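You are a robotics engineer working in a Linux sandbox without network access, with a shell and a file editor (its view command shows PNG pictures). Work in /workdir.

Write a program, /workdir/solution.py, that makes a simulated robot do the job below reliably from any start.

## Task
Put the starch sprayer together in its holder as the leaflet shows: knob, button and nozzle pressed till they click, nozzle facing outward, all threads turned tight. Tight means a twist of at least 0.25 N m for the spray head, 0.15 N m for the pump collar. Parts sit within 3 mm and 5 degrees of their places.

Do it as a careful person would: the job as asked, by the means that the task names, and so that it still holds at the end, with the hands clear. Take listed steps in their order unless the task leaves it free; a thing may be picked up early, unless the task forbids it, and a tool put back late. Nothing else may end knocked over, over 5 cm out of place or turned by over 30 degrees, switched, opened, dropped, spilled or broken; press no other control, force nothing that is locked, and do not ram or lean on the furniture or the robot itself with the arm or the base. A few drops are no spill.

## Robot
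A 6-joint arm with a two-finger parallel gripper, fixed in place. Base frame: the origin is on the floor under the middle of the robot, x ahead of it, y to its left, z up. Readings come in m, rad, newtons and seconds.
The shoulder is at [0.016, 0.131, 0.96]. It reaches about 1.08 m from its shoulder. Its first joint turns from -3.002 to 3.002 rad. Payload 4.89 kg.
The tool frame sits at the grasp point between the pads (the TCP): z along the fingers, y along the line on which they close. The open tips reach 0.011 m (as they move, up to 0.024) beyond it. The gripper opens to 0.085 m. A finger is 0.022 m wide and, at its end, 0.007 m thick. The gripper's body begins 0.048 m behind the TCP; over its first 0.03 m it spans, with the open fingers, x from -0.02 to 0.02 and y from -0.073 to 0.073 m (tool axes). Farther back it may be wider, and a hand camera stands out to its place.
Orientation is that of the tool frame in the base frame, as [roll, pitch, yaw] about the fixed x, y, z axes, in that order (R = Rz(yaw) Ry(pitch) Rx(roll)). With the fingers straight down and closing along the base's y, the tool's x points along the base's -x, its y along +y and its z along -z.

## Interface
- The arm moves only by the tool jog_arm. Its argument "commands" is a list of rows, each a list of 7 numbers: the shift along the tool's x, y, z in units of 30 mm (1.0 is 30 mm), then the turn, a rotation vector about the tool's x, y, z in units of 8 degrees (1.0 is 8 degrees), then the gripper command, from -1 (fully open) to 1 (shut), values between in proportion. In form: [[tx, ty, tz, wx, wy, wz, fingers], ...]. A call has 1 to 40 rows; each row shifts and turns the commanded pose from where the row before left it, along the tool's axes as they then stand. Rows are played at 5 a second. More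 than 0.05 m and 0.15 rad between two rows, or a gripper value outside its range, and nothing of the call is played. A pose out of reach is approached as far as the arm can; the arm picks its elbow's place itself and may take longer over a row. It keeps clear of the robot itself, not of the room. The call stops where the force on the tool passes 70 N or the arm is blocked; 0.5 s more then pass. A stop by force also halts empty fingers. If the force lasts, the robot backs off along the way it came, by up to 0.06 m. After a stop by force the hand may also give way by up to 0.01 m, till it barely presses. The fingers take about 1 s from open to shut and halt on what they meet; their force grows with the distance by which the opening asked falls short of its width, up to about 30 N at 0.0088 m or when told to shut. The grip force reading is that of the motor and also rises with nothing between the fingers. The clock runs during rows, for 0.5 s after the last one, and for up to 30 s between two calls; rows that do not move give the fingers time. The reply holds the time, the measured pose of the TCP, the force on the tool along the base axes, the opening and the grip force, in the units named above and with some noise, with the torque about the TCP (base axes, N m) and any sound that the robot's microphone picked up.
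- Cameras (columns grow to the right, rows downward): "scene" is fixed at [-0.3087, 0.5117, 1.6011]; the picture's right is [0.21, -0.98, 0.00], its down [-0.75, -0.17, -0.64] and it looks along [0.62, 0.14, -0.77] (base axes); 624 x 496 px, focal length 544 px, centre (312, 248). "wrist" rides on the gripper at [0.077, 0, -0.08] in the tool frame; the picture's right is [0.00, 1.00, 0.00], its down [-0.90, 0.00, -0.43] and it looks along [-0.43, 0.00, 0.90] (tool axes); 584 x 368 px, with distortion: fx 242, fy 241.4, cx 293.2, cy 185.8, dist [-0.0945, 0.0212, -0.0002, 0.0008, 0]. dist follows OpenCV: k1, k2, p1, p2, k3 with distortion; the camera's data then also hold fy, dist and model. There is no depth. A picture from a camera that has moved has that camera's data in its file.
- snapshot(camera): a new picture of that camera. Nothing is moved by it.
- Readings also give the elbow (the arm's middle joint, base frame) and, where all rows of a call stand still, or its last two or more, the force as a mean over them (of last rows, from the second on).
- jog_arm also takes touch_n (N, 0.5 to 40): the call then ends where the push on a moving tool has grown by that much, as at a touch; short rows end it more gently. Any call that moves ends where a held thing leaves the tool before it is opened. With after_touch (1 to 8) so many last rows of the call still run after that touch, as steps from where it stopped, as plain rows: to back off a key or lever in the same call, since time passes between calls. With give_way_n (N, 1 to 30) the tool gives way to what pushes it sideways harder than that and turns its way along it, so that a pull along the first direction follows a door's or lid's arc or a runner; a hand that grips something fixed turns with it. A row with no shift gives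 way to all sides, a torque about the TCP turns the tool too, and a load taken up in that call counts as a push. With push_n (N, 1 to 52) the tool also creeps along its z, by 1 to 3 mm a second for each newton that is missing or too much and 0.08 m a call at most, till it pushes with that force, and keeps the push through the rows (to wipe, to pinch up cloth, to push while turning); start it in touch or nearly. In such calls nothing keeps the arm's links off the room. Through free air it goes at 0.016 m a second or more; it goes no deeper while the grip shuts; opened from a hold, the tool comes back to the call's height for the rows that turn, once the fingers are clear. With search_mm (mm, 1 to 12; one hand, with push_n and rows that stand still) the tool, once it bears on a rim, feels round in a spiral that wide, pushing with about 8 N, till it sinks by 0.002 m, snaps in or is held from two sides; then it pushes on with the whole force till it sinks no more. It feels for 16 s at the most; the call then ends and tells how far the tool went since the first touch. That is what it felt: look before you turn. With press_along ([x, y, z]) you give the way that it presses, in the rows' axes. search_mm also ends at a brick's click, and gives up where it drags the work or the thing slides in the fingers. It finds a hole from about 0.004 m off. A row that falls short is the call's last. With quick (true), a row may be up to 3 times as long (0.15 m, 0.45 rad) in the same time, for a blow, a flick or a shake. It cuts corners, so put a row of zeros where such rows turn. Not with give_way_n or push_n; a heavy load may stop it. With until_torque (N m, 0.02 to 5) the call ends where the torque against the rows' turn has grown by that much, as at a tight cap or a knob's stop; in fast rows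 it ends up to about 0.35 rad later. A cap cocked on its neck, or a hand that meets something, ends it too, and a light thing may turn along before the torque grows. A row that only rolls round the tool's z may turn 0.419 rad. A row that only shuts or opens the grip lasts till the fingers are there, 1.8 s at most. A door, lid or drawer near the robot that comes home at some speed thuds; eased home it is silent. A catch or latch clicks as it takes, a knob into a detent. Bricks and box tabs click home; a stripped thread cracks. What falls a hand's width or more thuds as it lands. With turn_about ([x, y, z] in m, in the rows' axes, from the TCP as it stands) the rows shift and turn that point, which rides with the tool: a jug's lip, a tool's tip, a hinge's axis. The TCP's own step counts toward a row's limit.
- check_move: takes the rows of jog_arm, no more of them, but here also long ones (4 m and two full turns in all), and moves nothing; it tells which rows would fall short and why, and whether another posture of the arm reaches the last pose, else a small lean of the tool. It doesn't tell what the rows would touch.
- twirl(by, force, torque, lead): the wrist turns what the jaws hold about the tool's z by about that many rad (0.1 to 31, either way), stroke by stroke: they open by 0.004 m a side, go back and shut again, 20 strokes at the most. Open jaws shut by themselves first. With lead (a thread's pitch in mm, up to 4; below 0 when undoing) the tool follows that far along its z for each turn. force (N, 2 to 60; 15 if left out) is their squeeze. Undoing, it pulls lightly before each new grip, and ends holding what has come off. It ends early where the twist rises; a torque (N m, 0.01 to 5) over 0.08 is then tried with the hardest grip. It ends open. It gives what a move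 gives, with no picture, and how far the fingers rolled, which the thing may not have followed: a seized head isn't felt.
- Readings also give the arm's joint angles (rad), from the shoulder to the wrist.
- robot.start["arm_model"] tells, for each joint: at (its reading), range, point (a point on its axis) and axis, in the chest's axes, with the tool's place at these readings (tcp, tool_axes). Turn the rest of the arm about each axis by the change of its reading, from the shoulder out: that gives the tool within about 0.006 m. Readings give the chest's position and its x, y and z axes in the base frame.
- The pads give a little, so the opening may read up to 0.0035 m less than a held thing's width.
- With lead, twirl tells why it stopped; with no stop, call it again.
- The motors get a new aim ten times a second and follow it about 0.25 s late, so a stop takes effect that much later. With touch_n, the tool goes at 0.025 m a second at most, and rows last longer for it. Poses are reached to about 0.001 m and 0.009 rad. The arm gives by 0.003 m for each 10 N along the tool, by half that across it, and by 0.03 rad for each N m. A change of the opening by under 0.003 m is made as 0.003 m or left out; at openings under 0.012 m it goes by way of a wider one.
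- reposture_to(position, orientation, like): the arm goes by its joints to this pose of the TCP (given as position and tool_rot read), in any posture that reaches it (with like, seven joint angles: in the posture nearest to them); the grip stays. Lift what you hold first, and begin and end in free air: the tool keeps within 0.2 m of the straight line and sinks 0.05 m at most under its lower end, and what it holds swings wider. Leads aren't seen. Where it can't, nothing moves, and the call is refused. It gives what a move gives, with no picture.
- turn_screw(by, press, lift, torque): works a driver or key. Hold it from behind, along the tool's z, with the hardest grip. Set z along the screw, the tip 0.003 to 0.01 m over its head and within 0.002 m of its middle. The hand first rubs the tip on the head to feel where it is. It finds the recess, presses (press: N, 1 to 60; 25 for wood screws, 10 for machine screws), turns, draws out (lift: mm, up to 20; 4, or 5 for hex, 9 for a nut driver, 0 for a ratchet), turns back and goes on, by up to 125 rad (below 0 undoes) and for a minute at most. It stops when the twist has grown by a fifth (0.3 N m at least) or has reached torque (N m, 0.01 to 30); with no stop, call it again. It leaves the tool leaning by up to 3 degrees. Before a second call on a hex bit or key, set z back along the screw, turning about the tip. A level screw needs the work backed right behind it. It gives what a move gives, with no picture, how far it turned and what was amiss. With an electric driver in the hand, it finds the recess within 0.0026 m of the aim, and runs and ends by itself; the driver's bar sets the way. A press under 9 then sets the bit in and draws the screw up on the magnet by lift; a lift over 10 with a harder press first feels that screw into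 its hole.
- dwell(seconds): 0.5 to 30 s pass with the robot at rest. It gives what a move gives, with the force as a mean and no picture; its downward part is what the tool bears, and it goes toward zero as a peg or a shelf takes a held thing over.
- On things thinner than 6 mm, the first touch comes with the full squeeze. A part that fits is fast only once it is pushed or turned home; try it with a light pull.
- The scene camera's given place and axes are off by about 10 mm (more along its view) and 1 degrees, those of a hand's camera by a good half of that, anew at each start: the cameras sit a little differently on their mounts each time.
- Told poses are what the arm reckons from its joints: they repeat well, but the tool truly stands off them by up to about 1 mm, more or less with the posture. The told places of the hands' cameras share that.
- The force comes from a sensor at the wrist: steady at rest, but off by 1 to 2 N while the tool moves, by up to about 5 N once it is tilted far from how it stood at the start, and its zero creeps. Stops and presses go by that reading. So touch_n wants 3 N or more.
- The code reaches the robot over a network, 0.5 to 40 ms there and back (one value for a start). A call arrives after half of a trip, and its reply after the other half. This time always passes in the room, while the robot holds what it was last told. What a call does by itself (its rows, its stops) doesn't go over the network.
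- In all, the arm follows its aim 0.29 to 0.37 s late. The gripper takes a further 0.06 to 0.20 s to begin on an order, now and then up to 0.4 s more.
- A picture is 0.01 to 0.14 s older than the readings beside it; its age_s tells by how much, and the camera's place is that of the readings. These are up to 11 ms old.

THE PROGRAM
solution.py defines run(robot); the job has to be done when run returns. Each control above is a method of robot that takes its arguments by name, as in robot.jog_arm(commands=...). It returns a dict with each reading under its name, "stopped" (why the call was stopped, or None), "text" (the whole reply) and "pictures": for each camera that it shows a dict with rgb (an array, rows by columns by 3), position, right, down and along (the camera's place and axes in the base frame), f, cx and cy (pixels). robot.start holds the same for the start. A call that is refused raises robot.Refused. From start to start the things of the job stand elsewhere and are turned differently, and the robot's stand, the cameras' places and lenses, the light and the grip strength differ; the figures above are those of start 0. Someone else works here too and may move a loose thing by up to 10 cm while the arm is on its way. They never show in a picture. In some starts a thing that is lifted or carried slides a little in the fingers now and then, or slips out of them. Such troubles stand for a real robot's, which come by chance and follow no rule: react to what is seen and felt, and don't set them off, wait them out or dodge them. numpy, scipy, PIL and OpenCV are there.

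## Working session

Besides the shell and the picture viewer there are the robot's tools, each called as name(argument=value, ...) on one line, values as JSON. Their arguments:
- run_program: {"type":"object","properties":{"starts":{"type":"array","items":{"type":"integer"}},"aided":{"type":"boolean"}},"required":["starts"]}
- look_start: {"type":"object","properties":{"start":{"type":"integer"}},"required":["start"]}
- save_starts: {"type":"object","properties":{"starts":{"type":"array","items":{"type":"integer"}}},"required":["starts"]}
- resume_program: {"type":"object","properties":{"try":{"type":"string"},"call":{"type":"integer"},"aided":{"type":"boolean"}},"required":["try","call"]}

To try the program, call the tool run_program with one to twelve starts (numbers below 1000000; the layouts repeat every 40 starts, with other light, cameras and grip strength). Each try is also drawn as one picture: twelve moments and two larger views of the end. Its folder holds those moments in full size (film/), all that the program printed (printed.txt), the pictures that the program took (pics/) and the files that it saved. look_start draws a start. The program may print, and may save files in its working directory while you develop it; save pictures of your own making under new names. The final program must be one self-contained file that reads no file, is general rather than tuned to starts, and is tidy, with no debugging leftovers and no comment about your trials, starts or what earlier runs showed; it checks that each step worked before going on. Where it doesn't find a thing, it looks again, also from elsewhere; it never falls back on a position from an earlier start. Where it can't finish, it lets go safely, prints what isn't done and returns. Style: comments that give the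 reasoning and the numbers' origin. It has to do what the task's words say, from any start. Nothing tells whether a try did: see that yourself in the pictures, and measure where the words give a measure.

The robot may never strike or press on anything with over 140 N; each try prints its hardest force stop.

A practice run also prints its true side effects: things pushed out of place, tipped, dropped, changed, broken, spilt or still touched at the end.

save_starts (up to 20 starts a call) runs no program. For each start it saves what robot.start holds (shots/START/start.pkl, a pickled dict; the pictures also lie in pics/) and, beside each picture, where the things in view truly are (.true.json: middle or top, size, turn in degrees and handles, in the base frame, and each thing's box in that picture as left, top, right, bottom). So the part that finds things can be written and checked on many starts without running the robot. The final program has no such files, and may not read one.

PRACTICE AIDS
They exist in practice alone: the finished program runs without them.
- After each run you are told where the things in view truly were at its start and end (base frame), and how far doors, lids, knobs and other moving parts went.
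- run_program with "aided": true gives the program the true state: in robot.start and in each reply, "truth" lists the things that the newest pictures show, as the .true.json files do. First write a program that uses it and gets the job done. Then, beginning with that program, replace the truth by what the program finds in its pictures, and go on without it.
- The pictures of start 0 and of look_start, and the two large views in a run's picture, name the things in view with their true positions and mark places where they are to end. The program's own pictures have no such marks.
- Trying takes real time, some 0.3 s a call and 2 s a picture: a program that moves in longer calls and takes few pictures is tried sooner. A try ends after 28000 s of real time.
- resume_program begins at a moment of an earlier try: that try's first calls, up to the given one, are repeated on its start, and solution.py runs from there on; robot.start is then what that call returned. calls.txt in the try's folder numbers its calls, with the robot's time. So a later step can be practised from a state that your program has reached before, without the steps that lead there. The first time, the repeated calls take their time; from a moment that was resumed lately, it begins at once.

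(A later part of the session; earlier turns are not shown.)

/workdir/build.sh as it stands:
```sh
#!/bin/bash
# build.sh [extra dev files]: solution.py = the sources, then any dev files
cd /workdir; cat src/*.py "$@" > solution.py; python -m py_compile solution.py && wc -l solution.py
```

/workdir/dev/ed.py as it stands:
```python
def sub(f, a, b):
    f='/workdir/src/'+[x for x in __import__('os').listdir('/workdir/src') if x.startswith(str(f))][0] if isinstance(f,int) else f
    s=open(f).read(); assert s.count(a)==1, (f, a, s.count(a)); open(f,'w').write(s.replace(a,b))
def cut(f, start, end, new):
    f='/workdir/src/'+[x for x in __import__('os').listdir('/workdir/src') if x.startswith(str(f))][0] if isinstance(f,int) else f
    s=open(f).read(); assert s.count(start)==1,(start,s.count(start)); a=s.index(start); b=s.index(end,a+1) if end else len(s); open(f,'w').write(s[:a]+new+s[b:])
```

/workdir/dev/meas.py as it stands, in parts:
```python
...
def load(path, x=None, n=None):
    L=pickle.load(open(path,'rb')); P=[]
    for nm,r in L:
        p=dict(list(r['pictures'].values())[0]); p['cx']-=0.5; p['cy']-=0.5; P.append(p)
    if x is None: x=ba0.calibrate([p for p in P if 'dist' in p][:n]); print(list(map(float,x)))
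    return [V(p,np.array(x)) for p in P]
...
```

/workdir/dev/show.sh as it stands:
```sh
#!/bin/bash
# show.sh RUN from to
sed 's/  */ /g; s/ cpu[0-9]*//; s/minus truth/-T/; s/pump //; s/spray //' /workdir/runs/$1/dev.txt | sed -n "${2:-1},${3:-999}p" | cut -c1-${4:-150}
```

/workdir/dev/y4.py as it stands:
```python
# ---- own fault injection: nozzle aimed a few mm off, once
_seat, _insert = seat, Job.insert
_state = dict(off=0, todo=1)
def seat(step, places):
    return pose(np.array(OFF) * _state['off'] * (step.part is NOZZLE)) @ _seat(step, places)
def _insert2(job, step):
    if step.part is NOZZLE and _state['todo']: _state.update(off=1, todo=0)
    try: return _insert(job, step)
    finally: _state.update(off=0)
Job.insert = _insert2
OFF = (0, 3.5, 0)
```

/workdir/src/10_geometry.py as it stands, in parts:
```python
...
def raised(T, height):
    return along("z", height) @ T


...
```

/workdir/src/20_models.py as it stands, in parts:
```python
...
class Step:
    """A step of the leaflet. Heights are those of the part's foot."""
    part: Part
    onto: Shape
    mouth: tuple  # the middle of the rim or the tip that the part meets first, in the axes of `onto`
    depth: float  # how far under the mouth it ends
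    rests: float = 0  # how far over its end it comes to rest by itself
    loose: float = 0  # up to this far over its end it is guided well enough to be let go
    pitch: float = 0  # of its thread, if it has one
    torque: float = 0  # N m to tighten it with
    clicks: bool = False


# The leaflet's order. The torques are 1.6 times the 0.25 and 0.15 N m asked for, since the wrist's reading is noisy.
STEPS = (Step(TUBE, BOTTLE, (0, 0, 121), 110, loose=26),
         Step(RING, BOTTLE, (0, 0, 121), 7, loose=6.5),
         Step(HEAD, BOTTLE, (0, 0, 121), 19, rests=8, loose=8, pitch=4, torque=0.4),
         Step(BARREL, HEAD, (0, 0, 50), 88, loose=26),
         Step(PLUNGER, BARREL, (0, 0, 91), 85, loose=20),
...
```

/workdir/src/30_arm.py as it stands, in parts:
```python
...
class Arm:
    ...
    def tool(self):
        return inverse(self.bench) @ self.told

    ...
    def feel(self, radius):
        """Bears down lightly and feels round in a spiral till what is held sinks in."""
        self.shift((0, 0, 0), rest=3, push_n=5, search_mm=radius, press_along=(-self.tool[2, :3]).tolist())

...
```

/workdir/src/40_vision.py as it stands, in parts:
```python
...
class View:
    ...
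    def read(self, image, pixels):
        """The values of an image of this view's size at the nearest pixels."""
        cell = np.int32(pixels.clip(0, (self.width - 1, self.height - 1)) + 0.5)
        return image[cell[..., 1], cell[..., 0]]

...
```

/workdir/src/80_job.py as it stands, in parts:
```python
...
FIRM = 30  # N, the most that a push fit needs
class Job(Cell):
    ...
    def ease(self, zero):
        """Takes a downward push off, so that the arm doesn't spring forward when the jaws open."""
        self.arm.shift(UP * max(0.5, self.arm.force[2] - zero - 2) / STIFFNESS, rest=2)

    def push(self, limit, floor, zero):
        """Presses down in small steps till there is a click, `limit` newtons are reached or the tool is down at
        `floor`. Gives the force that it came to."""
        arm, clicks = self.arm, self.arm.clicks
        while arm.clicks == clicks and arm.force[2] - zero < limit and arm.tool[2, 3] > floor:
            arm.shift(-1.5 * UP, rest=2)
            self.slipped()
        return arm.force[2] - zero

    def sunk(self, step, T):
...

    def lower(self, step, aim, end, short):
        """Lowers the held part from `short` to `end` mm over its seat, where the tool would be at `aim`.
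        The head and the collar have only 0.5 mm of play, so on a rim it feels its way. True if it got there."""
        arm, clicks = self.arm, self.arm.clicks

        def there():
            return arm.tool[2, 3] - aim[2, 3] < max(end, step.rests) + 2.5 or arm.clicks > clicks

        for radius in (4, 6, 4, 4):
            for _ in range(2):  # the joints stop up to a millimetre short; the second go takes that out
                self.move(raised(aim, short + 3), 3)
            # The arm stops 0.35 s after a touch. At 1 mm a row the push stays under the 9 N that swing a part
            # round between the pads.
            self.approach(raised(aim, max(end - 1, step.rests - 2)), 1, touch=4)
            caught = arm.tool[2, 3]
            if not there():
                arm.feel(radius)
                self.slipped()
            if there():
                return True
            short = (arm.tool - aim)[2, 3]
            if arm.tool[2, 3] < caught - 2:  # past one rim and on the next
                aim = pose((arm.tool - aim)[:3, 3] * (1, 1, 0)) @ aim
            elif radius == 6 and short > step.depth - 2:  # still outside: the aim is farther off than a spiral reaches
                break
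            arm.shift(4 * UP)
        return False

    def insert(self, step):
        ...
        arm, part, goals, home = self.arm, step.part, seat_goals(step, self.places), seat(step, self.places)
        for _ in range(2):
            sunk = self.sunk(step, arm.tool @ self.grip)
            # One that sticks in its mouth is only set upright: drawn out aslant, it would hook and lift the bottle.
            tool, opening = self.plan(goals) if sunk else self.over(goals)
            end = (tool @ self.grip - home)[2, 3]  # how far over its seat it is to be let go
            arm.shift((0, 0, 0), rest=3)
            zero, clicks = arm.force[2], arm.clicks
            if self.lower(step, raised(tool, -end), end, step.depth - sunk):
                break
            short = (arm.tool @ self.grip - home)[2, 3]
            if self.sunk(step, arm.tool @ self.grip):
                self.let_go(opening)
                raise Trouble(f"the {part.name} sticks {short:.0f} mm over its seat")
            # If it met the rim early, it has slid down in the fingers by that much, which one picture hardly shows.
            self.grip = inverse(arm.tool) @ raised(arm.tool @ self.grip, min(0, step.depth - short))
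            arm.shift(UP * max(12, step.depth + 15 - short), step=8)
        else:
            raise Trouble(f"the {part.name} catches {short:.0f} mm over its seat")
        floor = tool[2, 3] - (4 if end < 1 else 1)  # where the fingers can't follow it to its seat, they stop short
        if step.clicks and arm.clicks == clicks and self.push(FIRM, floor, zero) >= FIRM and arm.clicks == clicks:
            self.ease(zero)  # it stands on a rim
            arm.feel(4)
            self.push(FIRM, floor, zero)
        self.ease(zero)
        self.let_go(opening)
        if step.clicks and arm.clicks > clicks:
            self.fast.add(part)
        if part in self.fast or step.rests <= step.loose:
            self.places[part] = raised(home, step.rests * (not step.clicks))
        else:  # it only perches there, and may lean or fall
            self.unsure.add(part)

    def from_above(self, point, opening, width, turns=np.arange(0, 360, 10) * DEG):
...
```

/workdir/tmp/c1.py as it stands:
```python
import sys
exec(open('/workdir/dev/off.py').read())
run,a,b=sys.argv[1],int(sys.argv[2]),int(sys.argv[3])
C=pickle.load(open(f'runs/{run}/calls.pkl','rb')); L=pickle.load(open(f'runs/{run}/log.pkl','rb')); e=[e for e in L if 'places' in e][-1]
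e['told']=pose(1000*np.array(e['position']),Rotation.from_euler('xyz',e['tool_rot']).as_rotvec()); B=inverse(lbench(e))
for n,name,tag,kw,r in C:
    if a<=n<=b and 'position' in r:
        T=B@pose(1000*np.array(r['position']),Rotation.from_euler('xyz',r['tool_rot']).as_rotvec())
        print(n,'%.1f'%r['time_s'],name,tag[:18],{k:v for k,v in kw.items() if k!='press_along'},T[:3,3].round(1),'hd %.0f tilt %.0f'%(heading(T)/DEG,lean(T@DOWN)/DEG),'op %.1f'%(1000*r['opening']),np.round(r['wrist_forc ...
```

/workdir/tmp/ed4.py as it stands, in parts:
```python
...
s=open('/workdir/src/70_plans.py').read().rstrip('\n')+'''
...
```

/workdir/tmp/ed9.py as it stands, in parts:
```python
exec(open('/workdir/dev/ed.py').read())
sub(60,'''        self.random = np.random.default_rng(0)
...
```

```bash
cd /workdir; cat > tmp/e20.py <<'EOF'
import pickle,glob,numpy as np
for f in sorted(glob.glob('runs/0[23]*/calls.pkl')):
    C=pickle.load(open(f,'rb'))
    seq=[c for c in C if c[1]=='jog_arm']
    for i,c in enumerate(seq):
        if 'snap' in str(c[4].get('heard')) and 'insert spray nozzle' in c[2]:
            j=i
            while 'touch_n' not in seq[j][3]: j-=1
            zs=[1000*s[4]['position'][2] for s in seq[j:i+1]]; F=[s[4].get('mean force',s[4]['wrist_force'])[2] for s in seq[j:i+1]]
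            k=next((k for k,x in enumerate(F) if x>=9),len(F)-1)
            print(f[5:-10], 'start %.1f at9 %.1f (F %.0f) maxF %.0f'%(zs[0]-zs[-1], zs[k]-zs[-1],F[k],max(F)))
EOF
python tmp/e20.py
```

```text
020_start42 start 9.5 at9 5.7 (F 10) maxF 15
020_start49 start 9.5 at9 5.7 (F 10) maxF 15
023_start205 start 10.9 at9 4.8 (F 10) maxF 16
023_start208 start 9.7 at9 5.2 (F 10) maxF 15
023_start213 start 9.1 at9 6.0 (F 9) maxF 17
023_start214 start 9.7 at9 5.8 (F 11) maxF 17
023_start216 start 9.0 at9 4.9 (F 11) maxF 15
023_start225 start 9.8 at9 5.2 (F 9) maxF 15
023_start226 start 8.9 at9 5.2 (F 10) maxF 15
025_start210 start 9.5 at9 5.2 (F 10) maxF 15
025_start214 start 9.3 at9 5.5 (F 9) maxF 14
025_start228 start 9.2 at9 5.4 (F 9) maxF 16
025_start235 start 9.0 at9 5.4 (F 10) maxF 16
025_start237 start 10.1 at9 5.4 (F 10) maxF 15
025_start41 start 9.6 at9 5.4 (F 11) maxF 16
025_start46 start 9.6 at9 5.4 (F 10) maxF 15
027_start243 start 9.4 at9 5.5 (F 10) maxF 16
027_start244 start 10.0 at9 5.3 (F 10) maxF 16
027_start248 start 8.7 at9 5.3 (F 9) maxF 15
027_start256 start 9.8 at9 5.9 (F 10) maxF 17
027_start266 start 9.6 at9 4.8 (F 11) maxF 14
027_start274 start 10.0 at9 5.9 (F 10) maxF 17
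028_start242 start 9.3 at9 5.4 (F 9) maxF 15
028_start251 start 9.5 at9 5.1 (F 11) maxF 14
030_start283 start 9.8 at9 5.4 (F 10) maxF 14
030_start294 start 9.1 at9 5.1 (F 10) maxF 16
030_start301 start 9.4 at9 5.2 (F 11) maxF 16
030_start307 start 9.6 at9 5.2 (F 11) maxF 16
030_start312 start 9.1 at9 5.4 (F 10) maxF 16
030_start319 start 9.1 at9 5.1 (F 9) maxF 16
030_start324 start 8.8 at9 5.4 (F 9) maxF 14
035_start294 start 10.4 at9 9.8 (F 12) maxF 16
036_start294 start 8.9 at9 5.5 (F 11) maxF 17
037_start294 start 9.5 at9 5.5 (F 10) maxF 15
```

```bash
cd /workdir; python - <<'EOF'
exec(open('dev/ed.py').read())
sub(80, '''    def lower(self, step, aim, end, short):''', '''    def lower(self, step, aim, end, short, zero):''')
sub(80, '''        arm, clicks = self.arm, self.arm.clicks

        def there():
            return arm.tool[2, 3] - aim[2, 3] < max(end, step.rests) + 2.5 or arm.clicks > clicks
''', '''        arm, clicks = self.arm, self.arm.clicks
        near = step.rests - 2 if step.perches else max(end, step.rests) + 2.5

        def there():
            return arm.tool[2, 3] - aim[2, 3] < near or arm.clicks > clicks
''')
sub(80, '''            caught = arm.tool[2, 3]
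            if not there():
                arm.feel(radius)
''', '''            if step.perches:  # only a push tells its bore from its rim: 9 N take it 4 mm down the peg
                self.push(9, aim[2, 3] + near - 1, zero)
            caught = arm.tool[2, 3]
            if not there():
                self.ease(zero)
                arm.feel(radius)
''')
sub(80, '''            if self.lower(step, raised(tool, -end), end, step.depth - sunk):''', '''            if self.lower(step, raised(tool, -end), end, step.depth - sunk, zero):''')
sub(80, '''        floor = tool[2, 3] - (4 if end < 1 else 1)  # where the fingers can't follow it to its seat, they stop short
        if step.clicks and arm.clicks == clicks and self.push(FIRM, floor, zero) >= FIRM and arm.clicks == clicks:
            self.ease(zero)  # it stands on a rim
            arm.feel(4)
            self.push(FIRM, floor, zero)
''', '''        if step.clicks and arm.clicks == clicks:  # where the fingers have no room to follow it home, they stop short
            self.push(FIRM, tool[2, 3] - (4 if end < 1 else 1), zero)
''')
sub(80, '''        if part in self.fast or step.rests <= step.loose:
            self.places[part] = raised(home, step.rests * (not step.clicks))
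        else:  # it only perches there, and may lean or fall
            self.unsure.add(part)
''', '''        if step.perches and part not in self.fast:
            self.unsure.add(part)
        else:
            self.places[part] = raised(home, step.rests * (not step.clicks))
''')
sub(20, '''    clicks: bool = False

''', '''    clicks: bool = False

    @property
    def perches(self):
        """Whether it is tight from its mouth on, so that unpressed it only sits on top and may lean or fall."""
        return self.rests > self.loose

''')
EOF
sed -n '/def ease/,/def from_above/p' src/80_job.py
```

```text
    def ease(self, zero):
        """Takes a downward push off, so that the arm doesn't spring forward when the jaws open."""
        self.arm.shift(UP * max(0.5, self.arm.force[2] - zero - 2) / STIFFNESS, rest=2)

    def push(self, limit, floor, zero):
        """Presses down in small steps till there is a click, `limit` newtons are reached or the tool is down at
        `floor`. Gives the force that it came to."""
        arm, clicks = self.arm, self.arm.clicks
        while arm.clicks == clicks and arm.force[2] - zero < limit and arm.tool[2, 3] > floor:
            arm.shift(-1.5 * UP, rest=2)
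            self.slipped()
        return arm.force[2] - zero

    def sunk(self, step, T):
        """How deep a long part at T already sticks in its mouth, however aslant; 0 if it doesn't."""
        mouth = carry(inverse(T) @ seat(step, self.places), UP[None] * step.depth)[0]
        return mouth[2] if step.depth > 50 and length(mouth[:2]) < 12 and mouth[2] > 12 and lean(T) < 45 * DEG else 0

    def lower(self, step, aim, end, short, zero):
        """Lowers the held part from `short` to `end` mm over its seat, where the tool would be at `aim`.
        The head and the collar have only 0.5 mm of play, so on a rim it feels its way. True if it got there."""
        arm, clicks = self.arm, self.arm.clicks
        near = step.rests - 2 if step.perches else max(end, step.rests) + 2.5

        def there():
            return arm.tool[2, 3] - aim[2, 3] < near or arm.clicks > clicks

        for radius in (4, 6, 4, 4):
            for _ in range(2):  # the joints stop up to a millimetre short; the second go takes that out
                self.move(raised(aim, short + 3), 3)
            # The arm stops 0.35 s after a touch. At 1 mm a row the push stays under the 9 N that swing a part
            # round between the pads.
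            self.approach(raised(aim, max(end - 1, step.rests - 2)), 1, touch=4)
            if step.perches:  # only a push tells its bore from its rim: 9 N take it 4 mm down the peg
                self.push(9, aim[2, 3] + near - 1, zero)
            caught = arm.tool[2, 3]
            if not there():
                self.ease(zero)
                arm.feel(radius)
                self.slipped()
            if there():
                return True
            short = (arm.tool - aim)[2, 3]
            if arm.tool[2, 3] < caught - 2:  # past one rim and on the next
                aim = pose((arm.tool - aim)[:3, 3] * (1, 1, 0)) @ aim
            elif radius == 6 and short > step.depth - 2:  # still outside: the aim is farther off than a spiral reaches
                break
            arm.shift(4 * UP)
        return False

    def insert(self, step):
        """Puts the held part in its place, presses it there if it is to click, and lets go."""
        arm, part, goals, home = self.arm, step.part, seat_goals(step, self.places), seat(step, self.places)
        for _ in range(2):
            sunk = self.sunk(step, arm.tool @ self.grip)
            # One that sticks in its mouth is only set upright: drawn out aslant, it would hook and lift the bottle.
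            tool, opening = self.plan(goals) if sunk else self.over(goals)
            end = (tool @ self.grip - home)[2, 3]  # how far over its seat it is to be let go
            arm.shift((0, 0, 0), rest=3)
            zero, clicks = arm.force[2], arm.clicks
            if self.lower(step, raised(tool, -end), end, step.depth - sunk, zero):
                break
            short = (arm.tool @ self.grip - home)[2, 3]
            if self.sunk(step, arm.tool @ self.grip):
                self.let_go(opening)
                raise Trouble(f"the {part.name} sticks {short:.0f} mm over its seat")
            # If it met the rim early, it has slid down in the fingers by that much, which one picture hardly shows.
            self.grip = inverse(arm.tool) @ raised(arm.tool @ self.grip, min(0, step.depth - short))
            arm.shift(UP * max(12, step.depth + 15 - short), step=8)
        else:
            raise Trouble(f"the {part.name} catches {short:.0f} mm over its seat")
        if step.clicks and arm.clicks == clicks:  # where the fingers have no room to follow it home, they stop short
            self.push(FIRM, tool[2, 3] - (4 if end < 1 else 1), zero)
        self.ease(zero)
        self.let_go(opening)
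        if step.clicks and arm.clicks > clicks:
            self.fast.add(part)
        if step.perches and part not in self.fast:
            self.unsure.add(part)
        else:
            self.places[part] = raised(home, step.rests * (not step.clicks))

    def from_above(self, point, opening, width, turns=np.arange(0, 360, 10) * DEG):
```

```bash
cd /workdir; python - <<'EOF'
exec(open('dev/ed.py').read())
sub(80, '''                self.push(9, aim[2, 3] + near - 1, zero)
            caught = arm.tool[2, 3]
            if not there():
                self.ease(zero)
                arm.feel(radius)
''', '''                self.push(9, aim[2, 3] + near - 1, zero)
                if not there():
                    self.ease(zero)
            caught = arm.tool[2, 3]
            if not there():
                arm.feel(radius)
''')
EOF
./build.sh dev/spy.py dev/y1.py dev/y4.py dev/z2.py; awk 'length>120' src/*.py
```

```text
2074 solution.py
```

resume_program(try="030_start294", call=474, aided=true)

```text
start 294: the program ran to its end; ended at 1100 s after 157 calls; force stops 0; side effects: none; picture: runs/038_start294/film.png
truly, at the start (base frame, m): dip tube middle [0.437, 0.326, 0.791], turned -138.0 degrees; sealing ring middle [0.622, 0.262, 0.756], turned -45.0 degrees; pump barrel middle [0.529, 0.291, 0.785], turned 36.0 degrees; pump plunger middle [0.583, 0.59, 0.8], turned -45.0 degrees; spray head middle [0.697, 0.492, 0.765], turned 78.0 degrees; pump collar middle [0.525, 0.438, 0.749], turned 129.0 degrees; pump knob middle [0.779, 0.288, 0.75], turned 34.0 degrees; thumb button middle [0.398, 0.538, 0.749], turned 139.0 degrees; spray nozzle middle [0.391, 0.455, 0.75], turned 161.0 degrees; brown lead middle [0.335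, 0.66, 0.743]; yellow lead middle [0.246, 0.749, 0.743]; brown plug middle [0.41, 0.687, 0.746], turned -45.0 degrees; brown plug middle [0.362, 0.735, 0.746], turned -45.0 degrees; yellow plug middle [0.322, 0.775, 0.746], turned -45.0 degrees; blue plug middle [0.457, 0.64, 0.746], turned -45.0 degrees; yellow plug middle [0.273, 0.824, 0.746], turned -45.0 degrees
truly, at the end (base frame, m): spray head middle [0.6, 0.404, 0.867], turned -43.0 degrees; pump collar middle [0.604, 0.4, 0.889], turned 106.0 degrees; pump knob middle [0.604, 0.401, 0.919], turned 47.0 degrees; thumb button middle [0.567, 0.434, 0.87], turned 79.0 degrees; spray nozzle middle [0.648, 0.359, 0.883], turned -43.0 degrees; starch bottle middle [0.604, 0.4, 0.803], turned -45.0 degrees; blue plug middle [0.457, 0.64, 0.746], turned -45.0 degrees; leaflet middle [0.844, 0.611, 0.873], turned -45.0 degrees; brown plug middle [0.41, 0.687, 0.746], turned -45.0 degrees; brown lead middle [0.335, 0.66, 0.743]
the spray nozzle catches 10 mm over its seat
the spray nozzle is fitted
the sprayer is put together
cpu 11 s, 157 calls, 20 pictures
```

```bash
cd /workdir; r=$(ls runs | tail -1); dev/show.sh $r 1 60 150;  python tmp/c1.py $r 32 50 | awk '{$2=$3=$4=$5=$6=""; print}' | cut -c1-150
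```

```text
[11 828s] inspect nozzle -186.7 -110.1 0.0 0.0 -0.0 -152.5 q 0.53 | -T [-0.3 -0.5 0. ] tilt 0/0 yaw -152/-154
[11 828s] pick nozzle tilt 0 cost 1.8 open 36 w 18
[19 844s] approach True [-0.7 -0.1 0.1] F [ 0.2 -0.5 1.1]
[21 846s] held 18.9
[21 846s] insert
[27 860s] grip change [ 0.5 -0.1 0. ] [-0. 0. 0.5] | -T [ 0.6 0.4 -0.5] tilt 0/0 yaw 2/0
[32 866s] approach True [0.2 0.4 1.9] F [-0.3 -0.7 4.3] part [ 54.5 5.9 142.1]
[35 870s] push 12 0 F [ 1. -1. 12.7] part [ 54.9 6. 141.9]
 feel 4 17s [-3.4 -2.8 -0.1] 
[41 893s] approach False [0.8 0.6 1.7] F [-0.3 -0.8 1.1] part [ 55.2 6. 141.9]
[45 898s] push 12 0 F [ 0.8 -1.6 12.7] part [ 56. 6.3 141.8]
 feel 6 17s [ 3.3 -3.7 0.1] 
[47 916s] lower False part [ 58.3 2.5 142.1]
[53 921s] grip change [-0.5 -0. -0. ] [0. 0. 0.1] | -T [ 0.3 0.2 -1. ] tilt 0/0 yaw 2/0
[58 927s] approach False [-0.3 0.4 1.3] F [-0.6 0.2 1.3] part [ 54.1 5.8 141.5]
[62 932s] push 11 0 F [ 1.1 -1.1 12.7] part [ 55.7 6. 141. ]
 feel 4 17s [ 0.2 -4.3 0.8] 
[68 955s] approach True [-0.1 -0.5 1.2] F [-0.3 -0.1 3. ] part [ 54.2 4.9 141.4]
[71 959s] push 11 0 F [ 1.3 -0.6 12.3] part [ 55.2 5.1 141.1]
 feel 6 17s [ 2.7 -4.5 0.4] 
[73 977s] lower False part [ 56.6 0.6 141.8]
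[74 978s] insert TROUBLE the nozzle catches 10 mm over its seat
[74 978s] recover
[74 978s] put_down
[77 982s] grip change [-0.1 0. 0. ] [0. 0. 0.8] | -T [ 0.8 0.7 -1.5] tilt 0/1 yaw -1/-2
[80 985s] approach True [-0.4 0. 0.1] F [-1. -0.6 0.8] part [ 14.5 -229.9 -0.9]
[102 1012s] stock 6 nozzle:14,-230,-1/0
[118 1041s] inspect nozzle 14.2 -230.6 0.0 0.0 0.0 -1.1 q 0.52 | -T [0.4 0.1 0. ] tilt 0/0 yaw -1/-1
[118 1041s] pick nozzle tilt 0 cost 1.7 open 36 w 18
[126 1056s] approach True [ 0.1 -0.1 0.2] F [-0.1 -0.4 1.1]
[128 1058s] held 18.9
[128 1058s] insert
[131 1063s] grip change [-0.2 0.2 -0. ] [-0. 0. 0.2] | -T [ 0.3 -0.1 -0.3] tilt 0/0 yaw 2/2
[136 1069s] approach False [0.5 0.1 1.3] F [-0.8 -0.1 1.1] part [ 54.8 2.1 141.5]
[140 1074s] push 5 0 F [-0.2 -0.9 6.5] part [ 55.2 2.5 138.9]
[140 1074s] lower True part [ 55.2 2.5 138.9]
[146 1082s] push 11 1 F [ 0.7 -0.1 11.8] part [ 54.6 3.1 131.5]
[156 1093s] bottle -0.8 0.4 0.6 0.1 -0.0 -0.2 true [-1.1 0.4 63.5] head -0.4 0.3 102.6 0.0 -0.0 2.5
[156 1093s] inspect nozzle 54.0 2.7 132.9 -0.2 0.7 1.2 q 0.62 | -T [-0.4 0.2 -0.2] tilt 1/1 yaw 1/2
[156 1093s] finish
32      'touch_n': 4} [ 55.8 6. 172.6] hd -167 tilt 0 op 18.9 [-0.7 -0.3 4.3]
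33      {'commands': 3} [ 55.8 6. 172.5] hd -167 tilt 1 op 18.9 [-0.4 -0.5 7.2]
34      {'commands': 3} [ 56.1 5.9 172.4] hd -167 tilt 1 op 18.9 [ 0.3 -0.4 8.9]
35      {'commands': 3} [ 56.1 6.1 172.4] hd -167 tilt 1 op 18.9 [ 0.1 -0.9 12.7]
36      {'commands': 3} [ 55.5 5.8 172.6] hd -167 tilt 1 op 18.9 [0.7 0.3 3.4]
37      {'commands': 3, 'push_n': 5, 'search_mm': 4} [ 52.1 3. 172.5] hd -167 tilt 1 op 18.9 [0.5 0.6 3.3]
38      {'commands': 1} [ 52.3 3.2 174.5] hd -167 tilt 1 op 18.9 [-0.5 -0.2 0.6]
39      {'commands': 2} [ 55.8 4.6 176. ] hd -168 tilt 1 op 18.9 [-0.6 0.5 0.3]
40      {'commands': 1} [ 55.1 5.3 176. ] hd -167 tilt 0 op 18.9 [-0.2 0.3 0.2]
41      'touch_n': 4} [ 56.3 6.1 172.4] hd -167 tilt 0 op 18.9 [-0.8 -0.4 1.1] stopped in row 6: the force on the tool changed by as much as was asked
42      {'commands': 3} [ 56.3 6.1 172.4] hd -167 tilt 0 op 18.9 [-0.7 0. 3.1]
43      {'commands': 3} [ 56.7 6.2 172.3] hd -167 tilt 0 op 18.9 [-0.7 -0.9 7.2]
44      {'commands': 3} [ 56.3 6.1 172.3] hd -167 tilt 1 op 18.9 [ 0.3 -0.7 9.2]
45      {'commands': 3} [ 57. 6.4 172.3] hd -167 tilt 1 op 18.9 [-0.5 -1.8 13. ]
46      {'commands': 3} [ 56.2 6.1 172.5] hd -167 tilt 1 op 18.9 [0. 0.6 3.6]
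47      {'commands': 3, 'push_n': 5, 'search_mm': 6} [ 59.4 2.4 172.6] hd -167 tilt 1 op 18.9 [1.3 1.6 5.7]
48      {'commands': 2} [ 59.1 1.2 184.8] hd -167 tilt 1 op 18.9 [-0.5 0.1 0. ]
49      {'commands': 1} [ 59.7 1.4 191.3] hd -167 tilt 1 op 18.9 [-0.1 -0.5 0.3]
50      {'commands': 1} [ 55.5 5.3 190.9] hd -168 tilt 1 op 18.9 [0.2 0. 0.7]
```

```bash
cd /workdir; python tmp/c1.py 035_start294 32 43 | awk '{$2=$3=$4=$5=$6=""; print}' | cut -c1-120; grep -h "feel" runs/0[23]*/dev.txt | awk '{print $2, $3}' | sort | uniq -c | sort -k1nr | head -30
```

```text
32      'touch_n': 4} [ 54.4 1.2 172.4] hd -152 tilt 0 op 18.9 [-0.5 -0.2 4.6]
33      {'commands': 3} [ 55.1 1.9 172.1] hd -152 tilt 0 op 18.9 [-1.2 -1. 6.5]
34      {'commands': 3} [ 55. 1.8 172.1] hd -152 tilt 0 op 18.9 [-0.4 -1. 8.5]
35      {'commands': 3} [ 55.3 1.8 171.8] hd -152 tilt 1 op 18.9 [-0.4 -1.9 11.6]
36      {'commands': 3} [ 54.5 2.3 168.1] hd -152 tilt 0 op 18.9 [-0.7 -0.4 7.2]
37      {'commands': 3} [ 54.6 2.2 167.8] hd -152 tilt 0 op 18.9 [0. 0. 8.2]
38      {'commands': 3} [ 55.1 2.2 166.7] hd -152 tilt 0 op 18.9 [ 0.4 -0.6 10.6]
39      {'commands': 3} [ 55.2 2.2 166.4] hd -152 tilt 0 op 18.9 [ 0.3 -0.8 12.7]
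40      {'commands': 3} [ 55.7 2.2 165.8] hd -152 tilt 1 op 18.9 [ 0.5 -1.7 15.7]
41      {'commands': 3} [ 55.6 2.2 165.6] hd -152 tilt 1 op 18.9 [ 0.4 -2.1 16.2]
42      {'commands': 3} [ 55. 2.2 162. ] hd -152 tilt 0 op 18.9 [-0.1 -1.3 13.5] snap
43      {'commands': 3} [ 54.2 2.2 162.2] hd -152 tilt 0 op 18.9 [0.4 1. 3.4]
    127 4 17s
     42 6 17s
     16 4 18s
      7 4 10s
      6 4 6s
      6 4 8s
      5 4 7s
      4 4 12s
      4 4 4s
      4 4 5s
      4 6 18s
      3 4 11s
      2 4 13s
      2 4 15s
      2 4 16s
      1 4 24s
      1 4 3s
      1 4 9s
      1 6 10s
      1 6 5s
      1 6 6s
      1 6 8s
```

```bash
cd /workdir; for r in runs/02[5-9]* runs/030* runs/034*; do n=$(grep -c "feel" $r/dev.txt 2>/dev/null); [ "$n" != 0 ] && echo -n "$(basename $r):$n "; done; echo; for r in runs/030*; do awk -v r=$(basename $r) '/ pick /{p=$5" "$6} /feel/{print r, p, $0}' $r/dev.txt | cut -c1-150; done
```

```text
025_start210:3 025_start214:1 025_start228:3 025_start235:13 025_start237:4 025_start238:10 025_start41:2 025_start46:3 026_start238: 027_start238:6 027_start243:3 027_start244:2 027_start248:1 027_start256:2 027_start266:1 027_start274:9 028_start242:13 028_start247:106 028_start249:2 028_start251:1 028_start252:2 028_start255:1 030_start283:2 030_start294:4 030_start296:1 030_start301:6 030_start307:3 030_start312:3 030_start319:4 030_start324:1 034_start330:10 034_start337:1 034_start345:1 
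030_start283 pump barrel    feel 4 12s [ -1.3  -3.5 -71.3] 
030_start283 pump collar    feel 4 5s [ 0.1  0.8 -6.1]  it sank and bears again, or is held from two sides; 
030_start294 dip tube    feel 4 7s [ -0.1  -1.5 -39.8]  it sank and bears again, or is held from two sides; 
030_start294 spray head    feel 4 4s [  0.6  -0.6 -11.2]  it sank and bears again, or is held from two sides; 
030_start294 pump barrel    feel 4 10s [ -1.4   0.3 -77.1] 
030_start294 pump collar    feel 4 17s [ 1.8 -0.2 -4.5] 
030_start296 pump barrel    feel 4 13s [ -0.6  -2.1 -73. ] 
030_start301 dip tube    feel 4 16s [  0.6   1.4 -38.8]  it sank and bears again, or is held from two sides; 
030_start301 pump barrel    feel 4 18s [ -2.1   2.1 -60.1] 
030_start301 pump collar    feel 4 10s [ 3.2  0.1 -6.4]  it sank and bears again, or is held from two sides; 
030_start301 pump knob    feel 4 17s [3.9 1.9 0. ] 
030_start301 pump knob    feel 6 17s [-4.6 -3.1 -0.3] 
030_start301 pump knob    feel 4 6s [ 1.   2.1 -8.7]  it sank and bears again, or is held from two sides; 
030_start307 dip tube    feel 4 8s [ -0.4  -0.2 -35.4]  it sank and bears again, or is held from two sides; 
030_start307 pump barrel    feel 4 12s [  1.2  -0.1 -77.1] 
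030_start307 pump collar    feel 4 17s [ 2.1 -2.2 -6.1] 
030_start312 dip tube    feel 4 8s [ -1.5   0.7 -39.9]  it sank and bears again, or is held from two sides; 
030_start312 pump collar    feel 4 8s [ 1.3  3.  -6.3]  it sank and bears again, or is held from two sides; 
030_start312 thumb button    feel 4 18s [-4.2 -3.  -7.1] 
030_start319 pump collar    feel 4 17s [-0.4 -4.7  0.1] 
030_start319 pump collar    feel 6 17s [-5.  -2.1  0.8] 
030_start319 pump collar    feel 4 18s [-1.   2.  -5.9]  it sank and bears again, or is held from two sides; 
030_start319 thumb button    feel 4 18s [ 0.4  0.4 -4.6] 
030_start324 dip tube    feel 4 18s [  1.3   1.9 -40.8] 
```

```bash
cd /workdir; python - <<'EOF'
exec(open('dev/ed.py').read())
sub(80, '''            if step.perches:  # only a push tells its bore from its rim: 9 N take it 4 mm down the peg
                self.push(9, aim[2, 3] + near - 1, zero)
''', '''            if step.perches:  # only a push tells its bore from its rim; 12 N don't yet slide it in the pads
                self.push(12, aim[2, 3] + near - 1, zero)
''')
EOF
./build.sh dev/spy.py dev/y1.py; awk 'length>120' src/*.py
```

```text
2053 solution.py
```

run_program(starts=[418,419,420,422,423,424,429,431,433], aided=false)

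```text
start 418: the program ran to its end; ended at 967 s after 545 calls; force stops 0; side effects: none; picture: runs/039_start418/film.png
truly, at the start (base frame, m): dip tube middle [0.757, 0.382, 0.791], turned 69.0 degrees; sealing ring middle [0.732, 0.088, 0.756], turned -43.0 degrees; pump barrel middle [0.652, 0.491, 0.785], turned 2.0 degrees; pump plunger middle [0.689, 0.414, 0.8], turned -45.0 degrees; spray head middle [0.864, 0.248, 0.765], turned -31.0 degrees; pump collar middle [0.904, 0.118, 0.749], turned -1.0 degrees; pump knob middle [0.594, 0.15, 0.75], turned -175.0 degrees; thumb button middle [0.523, 0.238, 0.749], turned 168.0 degrees; spray nozzle middle [0.717, 0.332, 0.75], turned -154.0 degrees; starch bottle middle [0.711, 0.223, 0.803], turned -45.0 degrees; blue plug middle [0.563, 0.464, 0.746], turned -45.0 degrees; brown lead middle [0.441, 0.483, 0.743]; brown plug middle [0.516, 0.51, 0.746], turned -45.0 degrees
truly, at the end (base frame, m): spray head middle [0.708, 0.227, 0.867], turned -46.0 degrees; pump collar middle [0.711, 0.223, 0.889], turned -2.0 degrees; pump knob middle [0.712, 0.223, 0.919], turned -175.0 degrees; thumb button middle [0.676, 0.259, 0.87], turned -148.0 degrees; spray nozzle middle [0.753, 0.181, 0.883], turned -45.0 degrees; starch bottle middle [0.711, 0.223, 0.803], turned -45.0 degrees; blue plug middle [0.563, 0.464, 0.746], turned -45.0 degrees; leaflet middle [0.913, 0.459, 0.873], turned -47.0 degrees; brown plug middle [0.516, 0.51, 0.746], turned -45.0 degrees; brown lead middle [0.441, 0.483, 0.743]
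the dip tube is fitted
the sealing ring is fitted
the spray head is fitted
the pump barrel is not where it was thought to be
the pump barrel is fitted
the pump plunger is fitted
the pump collar is fitted
the pump knob is fitted
the thumb button is fitted
the spray nozzle is fitted
the sprayer is put together
cpu 59 s, 545 calls, 83 pictures

start 419: the program ran to its end; ended at 886 s after 493 calls; force stops 0; side effects: none; picture: runs/039_start419/film.png
truly, at the start (base frame, m): dip tube middle [0.204, 0.661, 0.791], turned -136.0 degrees; sealing ring middle [0.405, 0.625, 0.756], turned 0.0 degrees; pump barrel middle [0.102, 0.844, 0.785], turned -131.0 degrees; pump plunger middle [0.145, 0.83, 0.8], turned 0.0 degrees; spray head middle [0.443, 0.806, 0.765], turned 7.0 degrees; pump collar middle [0.465, 0.708, 0.749], turned 89.0 degrees; pump knob middle [0.329, 0.568, 0.75], turned 178.0 degrees; thumb button middle [0.392, 0.709, 0.749], turned 5.0 degrees; spray nozzle middle [0.216, 0.818, 0.75], turned 76.0 degrees
truly, at the end (base frame, m): spray head middle [0.289, 0.71, 0.867], turned 0.0 degrees; pump collar middle [0.295, 0.71, 0.889], turned 86.0 degrees; pump knob middle [0.295, 0.71, 0.919], turned -169.0 degrees; thumb button middle [0.245, 0.71, 0.87], turned 64.0 degrees; spray nozzle middle [0.354, 0.71, 0.883], turned 2.0 degrees; starch bottle middle [0.295, 0.71, 0.803], turned 0.0 degrees; blue plug middle [0.02, 0.776, 0.746], turned 0.0 degrees; leaflet middle [0.337, 1.0, 0.873], turned 4.0 degrees; brown plug middle [-0.046, 0.776, 0.746], turned 0.0 degrees; brown lead middle [-0.08, 0.703, 0.743]
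the dip tube is fitted
the sealing ring is fitted
the spray head is fitted
the pump barrel is fitted
the pump plunger is fitted
the pump collar is fitted
the pump knob is fitted
the thumb button is fitted
the spray nozzle is fitted
the sprayer is put together
cpu 52 s, 493 calls, 72 pictures

start 420: the program ran to its end; ended at 953 s after 530 calls; force stops 0; side effects: none; picture: runs/039_start420/film.png
truly, at the start (base frame, m): dip tube middle [0.361, 0.486, 0.791], turned -178.0 degrees; sealing ring middle [0.405, 0.575, 0.756], turned 0.0 degrees; pump barrel middle [0.147, 0.503, 0.785], turned -175.0 degrees; pump plunger middle [0.145, 0.78, 0.8], turned 0.0 degrees; spray head middle [0.436, 0.743, 0.765], turned -179.0 degrees; pump collar middle [0.198, 0.798, 0.749], turned 121.0 degrees; pump knob middle [0.321, 0.79, 0.75], turned -169.0 degrees; thumb button middle [0.501, 0.614, 0.749], turned 155.0 degrees; spray nozzle middle [0.281, 0.424, 0.75], turned 112.0 degrees; starch bottle middle [0.295, 0.66, 0.803], turned 0.0 degrees
truly, at the end (base frame, m): spray head middle [0.289, 0.66, 0.867], turned 1.0 degrees; pump collar middle [0.295, 0.66, 0.889], turned 91.0 degrees; pump knob middle [0.295, 0.66, 0.919], turned -169.0 degrees; thumb button middle [0.245, 0.66, 0.87], turned 110.0 degrees; spray nozzle middle [0.354, 0.661, 0.883], turned 1.0 degrees; starch bottle middle [0.295, 0.66, 0.803], turned 1.0 degrees; blue plug middle [0.02, 0.726, 0.746], turned 0.0 degrees; leaflet middle [0.32, 0.973, 0.873], turned -1.0 degrees; brown plug middle [-0.046, 0.726, 0.746], turned 0.0 degrees; brown lead middle [-0.08, 0.653, 0.743]
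the dip tube is fitted
the sealing ring lies on the rim
the sealing ring is fitted
the spray head is fitted
the pump barrel is fitted
the pump plunger is fitted
the pump collar is fitted
the pump knob is fitted
the thumb button is fitted
the spray nozzle is fitted
the sprayer is put together
cpu 47 s, 530 calls, 74 pictures

start 422: the program ran to its end; ended at 1359 s after 712 calls; force stops 0; side effects: none; picture: runs/039_start422/film.png
truly, at the start (base frame, m): dip tube middle [0.523, 0.443, 0.791], turned 158.0 degrees; sealing ring middle [0.622, 0.262, 0.756], turned -45.0 degrees; pump barrel middle [0.469, 0.571, 0.785], turned -30.0 degrees; pump plunger middle [0.583, 0.59, 0.8], turned -45.0 degrees; spray head middle [0.796, 0.319, 0.765], turned 98.0 degrees; pump collar middle [0.528, 0.308, 0.749], turned -50.0 degrees; pump knob middle [0.726, 0.453, 0.75], turned 168.0 degrees; thumb button middle [0.659, 0.329, 0.749], turned -133.0 degrees; spray nozzle middle [0.668, 0.473, 0.75], turned -39.0 degrees; brown lead middle [0.335, 0.66, 0.743]; blue plug middle [0.457, 0.64, 0.746], turned -45.0 degrees; brown plug middle [0.41, 0.687, 0.746], turned -45.0 degrees; brown plug middle [0.362, 0.735, 0.746], turned -45.0 degrees; yellow lead middle [0.246, 0.749, 0.743]; starch bottle middle [0.605, 0.4, 0.803], turned -45.0 degrees; yellow plug middle [0.322, 0.775, 0.746], turned -45.0 degrees
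truly, at the end (base frame, m): spray head middle [0.601, 0.404, 0.867], turned -47.0 degrees; pump collar middle [0.605, 0.4, 0.889], turned -68.0 degrees; pump knob middle [0.605, 0.4, 0.919], turned -130.0 degrees; thumb button middle [0.57, 0.436, 0.87], turned 82.0 degrees; spray nozzle middle [0.645, 0.356, 0.883], turned -47.0 degrees; starch bottle middle [0.605, 0.4, 0.803], turned -46.0 degrees; blue plug middle [0.457, 0.64, 0.746], turned -45.0 degrees; leaflet middle [0.816, 0.612, 0.873], turned -46.0 degrees; brown plug middle [0.41, 0.687, 0.746], turned -45.0 degrees; brown lead middle [0.335, 0.66, 0.743]
the dip tube is fitted
the sealing ring lies on the rim
the sealing ring is fitted
the spray head is fitted
the pump barrel catches 87 mm over its seat
the pump barrel is fitted
the pump plunger is fitted
the pump collar is fitted
the pump knob is fitted
the thumb button is not under the hand as expected
moving the thumb button to a free spot
the thumb button is fitted
the spray nozzle is fitted
the sprayer is put together
cpu 80 s, 712 calls, 104 pictures

start 423: the program ran to its end; ended at 1207 s after 706 calls; force stops 0; side effects: none; picture: runs/039_start423/film.png
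truly, at the start (base frame, m): dip tube middle [0.626, 0.355, 0.791], turned -157.0 degrees; sealing ring middle [0.732, 0.161, 0.756], turned -43.0 degrees; pump barrel middle [0.569, 0.488, 0.785], turned 40.0 degrees; pump plunger middle [0.689, 0.484, 0.8], turned -45.0 degrees; spray head middle [0.868, 0.322, 0.765], turned -99.0 degrees; pump collar middle [0.752, 0.392, 0.749], turned 43.0 degrees; pump knob middle [0.664, 0.072, 0.75], turned -144.0 degrees; thumb button middle [0.858, 0.194, 0.749], turned -49.0 degrees; spray nozzle middle [0.924, 0.24, 0.75], turned 48.0 degrees; brown lead middle [0.441, 0.554, 0.743]
truly, at the end (base frame, m): spray head middle [0.707, 0.298, 0.867], turned -45.0 degrees; pump collar middle [0.711, 0.294, 0.889], turned 33.0 degrees; pump knob middle [0.711, 0.294, 0.919], turned -132.0 degrees; thumb button middle [0.676, 0.329, 0.87], turned -35.0 degrees; spray nozzle middle [0.753, 0.251, 0.883], turned -45.0 degrees; starch bottle middle [0.711, 0.294, 0.803], turned -45.0 degrees; blue plug middle [0.563, 0.534, 0.746], turned -45.0 degrees; leaflet middle [0.95, 0.505, 0.873], turned -45.0 degrees; brown plug middle [0.516, 0.581, 0.746], turned -45.0 degrees; brown lead middle [0.441, 0.554, 0.743]
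the dip tube is fitted
the sealing ring left the fingers
the jaws shut to 6 mm on the sealing ring, not to 12 mm
the jaws shut to 6 mm on the sealing ring, not to 12 mm
the jaws shut to 6 mm on the sealing ring, not to 12 mm
the sealing ring is fitted
the spray head is fitted
the pump barrel is fitted
the pump plunger is fitted
the pump collar is fitted
the pump knob is fitted
the thumb button is fitted
the spray nozzle is not where it was thought to be
the spray nozzle is fitted
the sprayer is put together
cpu 83 s, 706 calls, 121 pictures

start 424: the program ran to its end; ended at 923 s after 529 calls; force stops 0; side effects: none; picture: runs/039_start424/film.png
truly, at the start (base frame, m): dip tube middle [0.062, 0.493, 0.791], turned -153.0 degrees; sealing ring middle [0.305, 0.575, 0.756], turned 0.0 degrees; pump barrel middle [0.388, 0.751, 0.785], turned -111.0 degrees; pump plunger middle [0.045, 0.78, 0.8], turned 0.0 degrees; spray head middle [0.422, 0.53, 0.765], turned 95.0 degrees; pump collar middle [0.324, 0.817, 0.749], turned 162.0 degrees; pump knob middle [0.176, 0.796, 0.75], turned -142.0 degrees; thumb button middle [0.33, 0.648, 0.749], turned -155.0 degrees; spray nozzle middle [0.248, 0.752, 0.75], turned -66.0 degrees
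truly, at the end (base frame, m): spray head middle [0.189, 0.66, 0.867], turned 1.0 degrees; pump collar middle [0.195, 0.66, 0.889], turned 154.0 degrees; pump knob middle [0.195, 0.66, 0.919], turned -142.0 degrees; thumb button middle [0.145, 0.659, 0.87], turned -140.0 degrees; spray nozzle middle [0.254, 0.662, 0.883], turned 1.0 degrees; starch bottle middle [0.195, 0.66, 0.803], turned 1.0 degrees; blue plug middle [-0.08, 0.726, 0.746], turned 0.0 degrees; leaflet middle [0.215, 0.979, 0.873], turned 0.0 degrees; brown plug middle [-0.146, 0.726, 0.746], turned 0.0 degrees; brown lead middle [-0.18, 0.653, 0.743]
the dip tube is fitted
the sealing ring is fitted
the spray head left the fingers
the spray head is fitted
the pump barrel is fitted
the pump plunger is fitted
the pump collar is fitted
the pump knob is fitted
the thumb button is fitted
the spray nozzle is fitted
the sprayer is put together
cpu 53 s, 529 calls, 82 pictures

start 429: the program ran to its end; ended at 888 s after 488 calls; force stops 0; side effects: none; picture: runs/039_start429/film.png
truly, at the start (base frame, m): dip tube middle [0.425, 0.66, 0.791], turned 23.0 degrees; sealing ring middle [0.405, 0.575, 0.756], turned 0.0 degrees; pump barrel middle [0.239, 0.528, 0.785], turned 13.0 degrees; pump plunger middle [0.145, 0.78, 0.8], turned 0.0 degrees; spray head middle [0.356, 0.778, 0.765], turned 164.0 degrees; pump collar middle [0.539, 0.495, 0.749], turned -127.0 degrees; pump knob middle [0.225, 0.794, 0.75], turned -95.0 degrees; thumb button middle [0.291, 0.472, 0.749], turned 24.0 degrees; spray nozzle middle [0.235, 0.745, 0.75], turned -178.0 degrees
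truly, at the end (base frame, m): spray head middle [0.29, 0.661, 0.867], turned 0.0 degrees; pump collar middle [0.295, 0.661, 0.889], turned -107.0 degrees; pump knob middle [0.296, 0.662, 0.919], turned -111.0 degrees; thumb button middle [0.245, 0.661, 0.87], turned 113.0 degrees; spray nozzle middle [0.355, 0.661, 0.883], turned 0.0 degrees; starch bottle middle [0.295, 0.661, 0.803], turned 0.0 degrees; blue plug middle [0.02, 0.726, 0.746], turned 0.0 degrees; leaflet middle [0.3, 0.965, 0.873], turned -1.0 degrees; brown plug middle [-0.046, 0.726, 0.746], turned 0.0 degrees; brown lead middle [-0.08, 0.653, 0.743]
the dip tube is fitted
the sealing ring is fitted
the spray head is fitted
the pump barrel is fitted
the pump plunger is fitted
the pump collar is fitted
the pump knob is fitted
the thumb button is fitted
the spray nozzle is fitted
the sprayer is put together
cpu 44 s, 488 calls, 72 pictures

start 431: the program ran to its end; ended at 917 s after 535 calls; force stops 0; side effects: none; picture: runs/039_start431/film.png
truly, at the start (base frame, m): dip tube middle [0.441, 0.523, 0.791], turned -165.0 degrees; sealing ring middle [0.693, 0.262, 0.756], turned -45.0 degrees; pump barrel middle [0.52, 0.405, 0.785], turned -95.0 degrees; pump plunger middle [0.654, 0.591, 0.8], turned -45.0 degrees; spray head middle [0.881, 0.317, 0.765], turned 164.0 degrees; pump collar middle [0.577, 0.273, 0.749], turned -140.0 degrees; pump knob middle [0.79, 0.52, 0.75], turned 46.0 degrees; thumb button middle [0.73, 0.477, 0.749], turned -150.0 degrees; spray nozzle middle [0.85, 0.213, 0.75], turned -17.0 degrees; starch bottle middle [0.675, 0.4, 0.803], turned -45.0 degrees
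truly, at the end (base frame, m): spray head middle [0.671, 0.404, 0.867], turned -43.0 degrees; pump collar middle [0.675, 0.4, 0.889], turned -135.0 degrees; pump knob middle [0.674, 0.401, 0.919], turned 19.0 degrees; thumb button middle [0.638, 0.434, 0.87], turned -75.0 degrees; spray nozzle middle [0.719, 0.36, 0.883], turned -43.0 degrees; starch bottle middle [0.675, 0.4, 0.803], turned -44.0 degrees; blue plug middle [0.527, 0.641, 0.746], turned -45.0 degrees; leaflet middle [0.925, 0.581, 0.873], turned -43.0 degrees; brown plug middle [0.48, 0.687, 0.746], turned -45.0 degrees; brown lead middle [0.405, 0.66, 0.743]
the dip tube is fitted
the sealing ring is fitted
the spray head is fitted
the pump barrel is fitted
the pump plunger is fitted
the pump collar is fitted
the pump knob is not under the hand as expected
the pump knob is fitted
the thumb button is fitted
the spray nozzle is fitted
the sprayer is put together
cpu 48 s, 535 calls, 82 pictures

start 433: the program ran to its end; ended at 908 s after 497 calls; force stops 0; side effects: none; picture: runs/039_start433/film.png
truly, at the start (base frame, m): dip tube middle [0.804, 0.53, 0.791], turned -162.0 degrees; sealing ring middle [0.799, 0.156, 0.756], turned -45.0 degrees; pump barrel middle [0.683, 0.16, 0.785], turned -139.0 degrees; pump plunger middle [0.76, 0.485, 0.8], turned -45.0 degrees; spray head middle [0.909, 0.136, 0.765], turned -129.0 degrees; pump collar middle [0.986, 0.269, 0.749], turned -176.0 degrees; pump knob middle [0.874, 0.355, 0.75], turned -97.0 degrees; thumb button middle [0.716, 0.197, 0.749], turned -34.0 degrees; spray nozzle middle [0.885, 0.228, 0.75], turned 49.0 degrees
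truly, at the end (base frame, m): spray head middle [0.777, 0.298, 0.867], turned -44.0 degrees; pump collar middle [0.781, 0.294, 0.889], turned 168.0 degrees; pump knob middle [0.782, 0.294, 0.919], turned -96.0 degrees; thumb button middle [0.745, 0.329, 0.87], turned 27.0 degrees; spray nozzle middle [0.824, 0.252, 0.883], turned -46.0 degrees; starch bottle middle [0.781, 0.294, 0.803], turned -44.0 degrees; blue plug middle [0.633, 0.535, 0.746], turned -45.0 degrees; leaflet middle [1.021, 0.505, 0.873], turned -45.0 degrees; brown plug middle [0.586, 0.581, 0.746], turned -45.0 degrees; brown lead middle [0.511, 0.554, 0.743]
the dip tube is fitted
the sealing ring is fitted
the spray head is fitted
the pump barrel is fitted
the pump plunger is fitted
the pump collar is fitted
the pump knob is fitted
the thumb button is fitted
the spray nozzle is fitted
the sprayer is put together
cpu 49 s, 497 calls, 72 pictures
```

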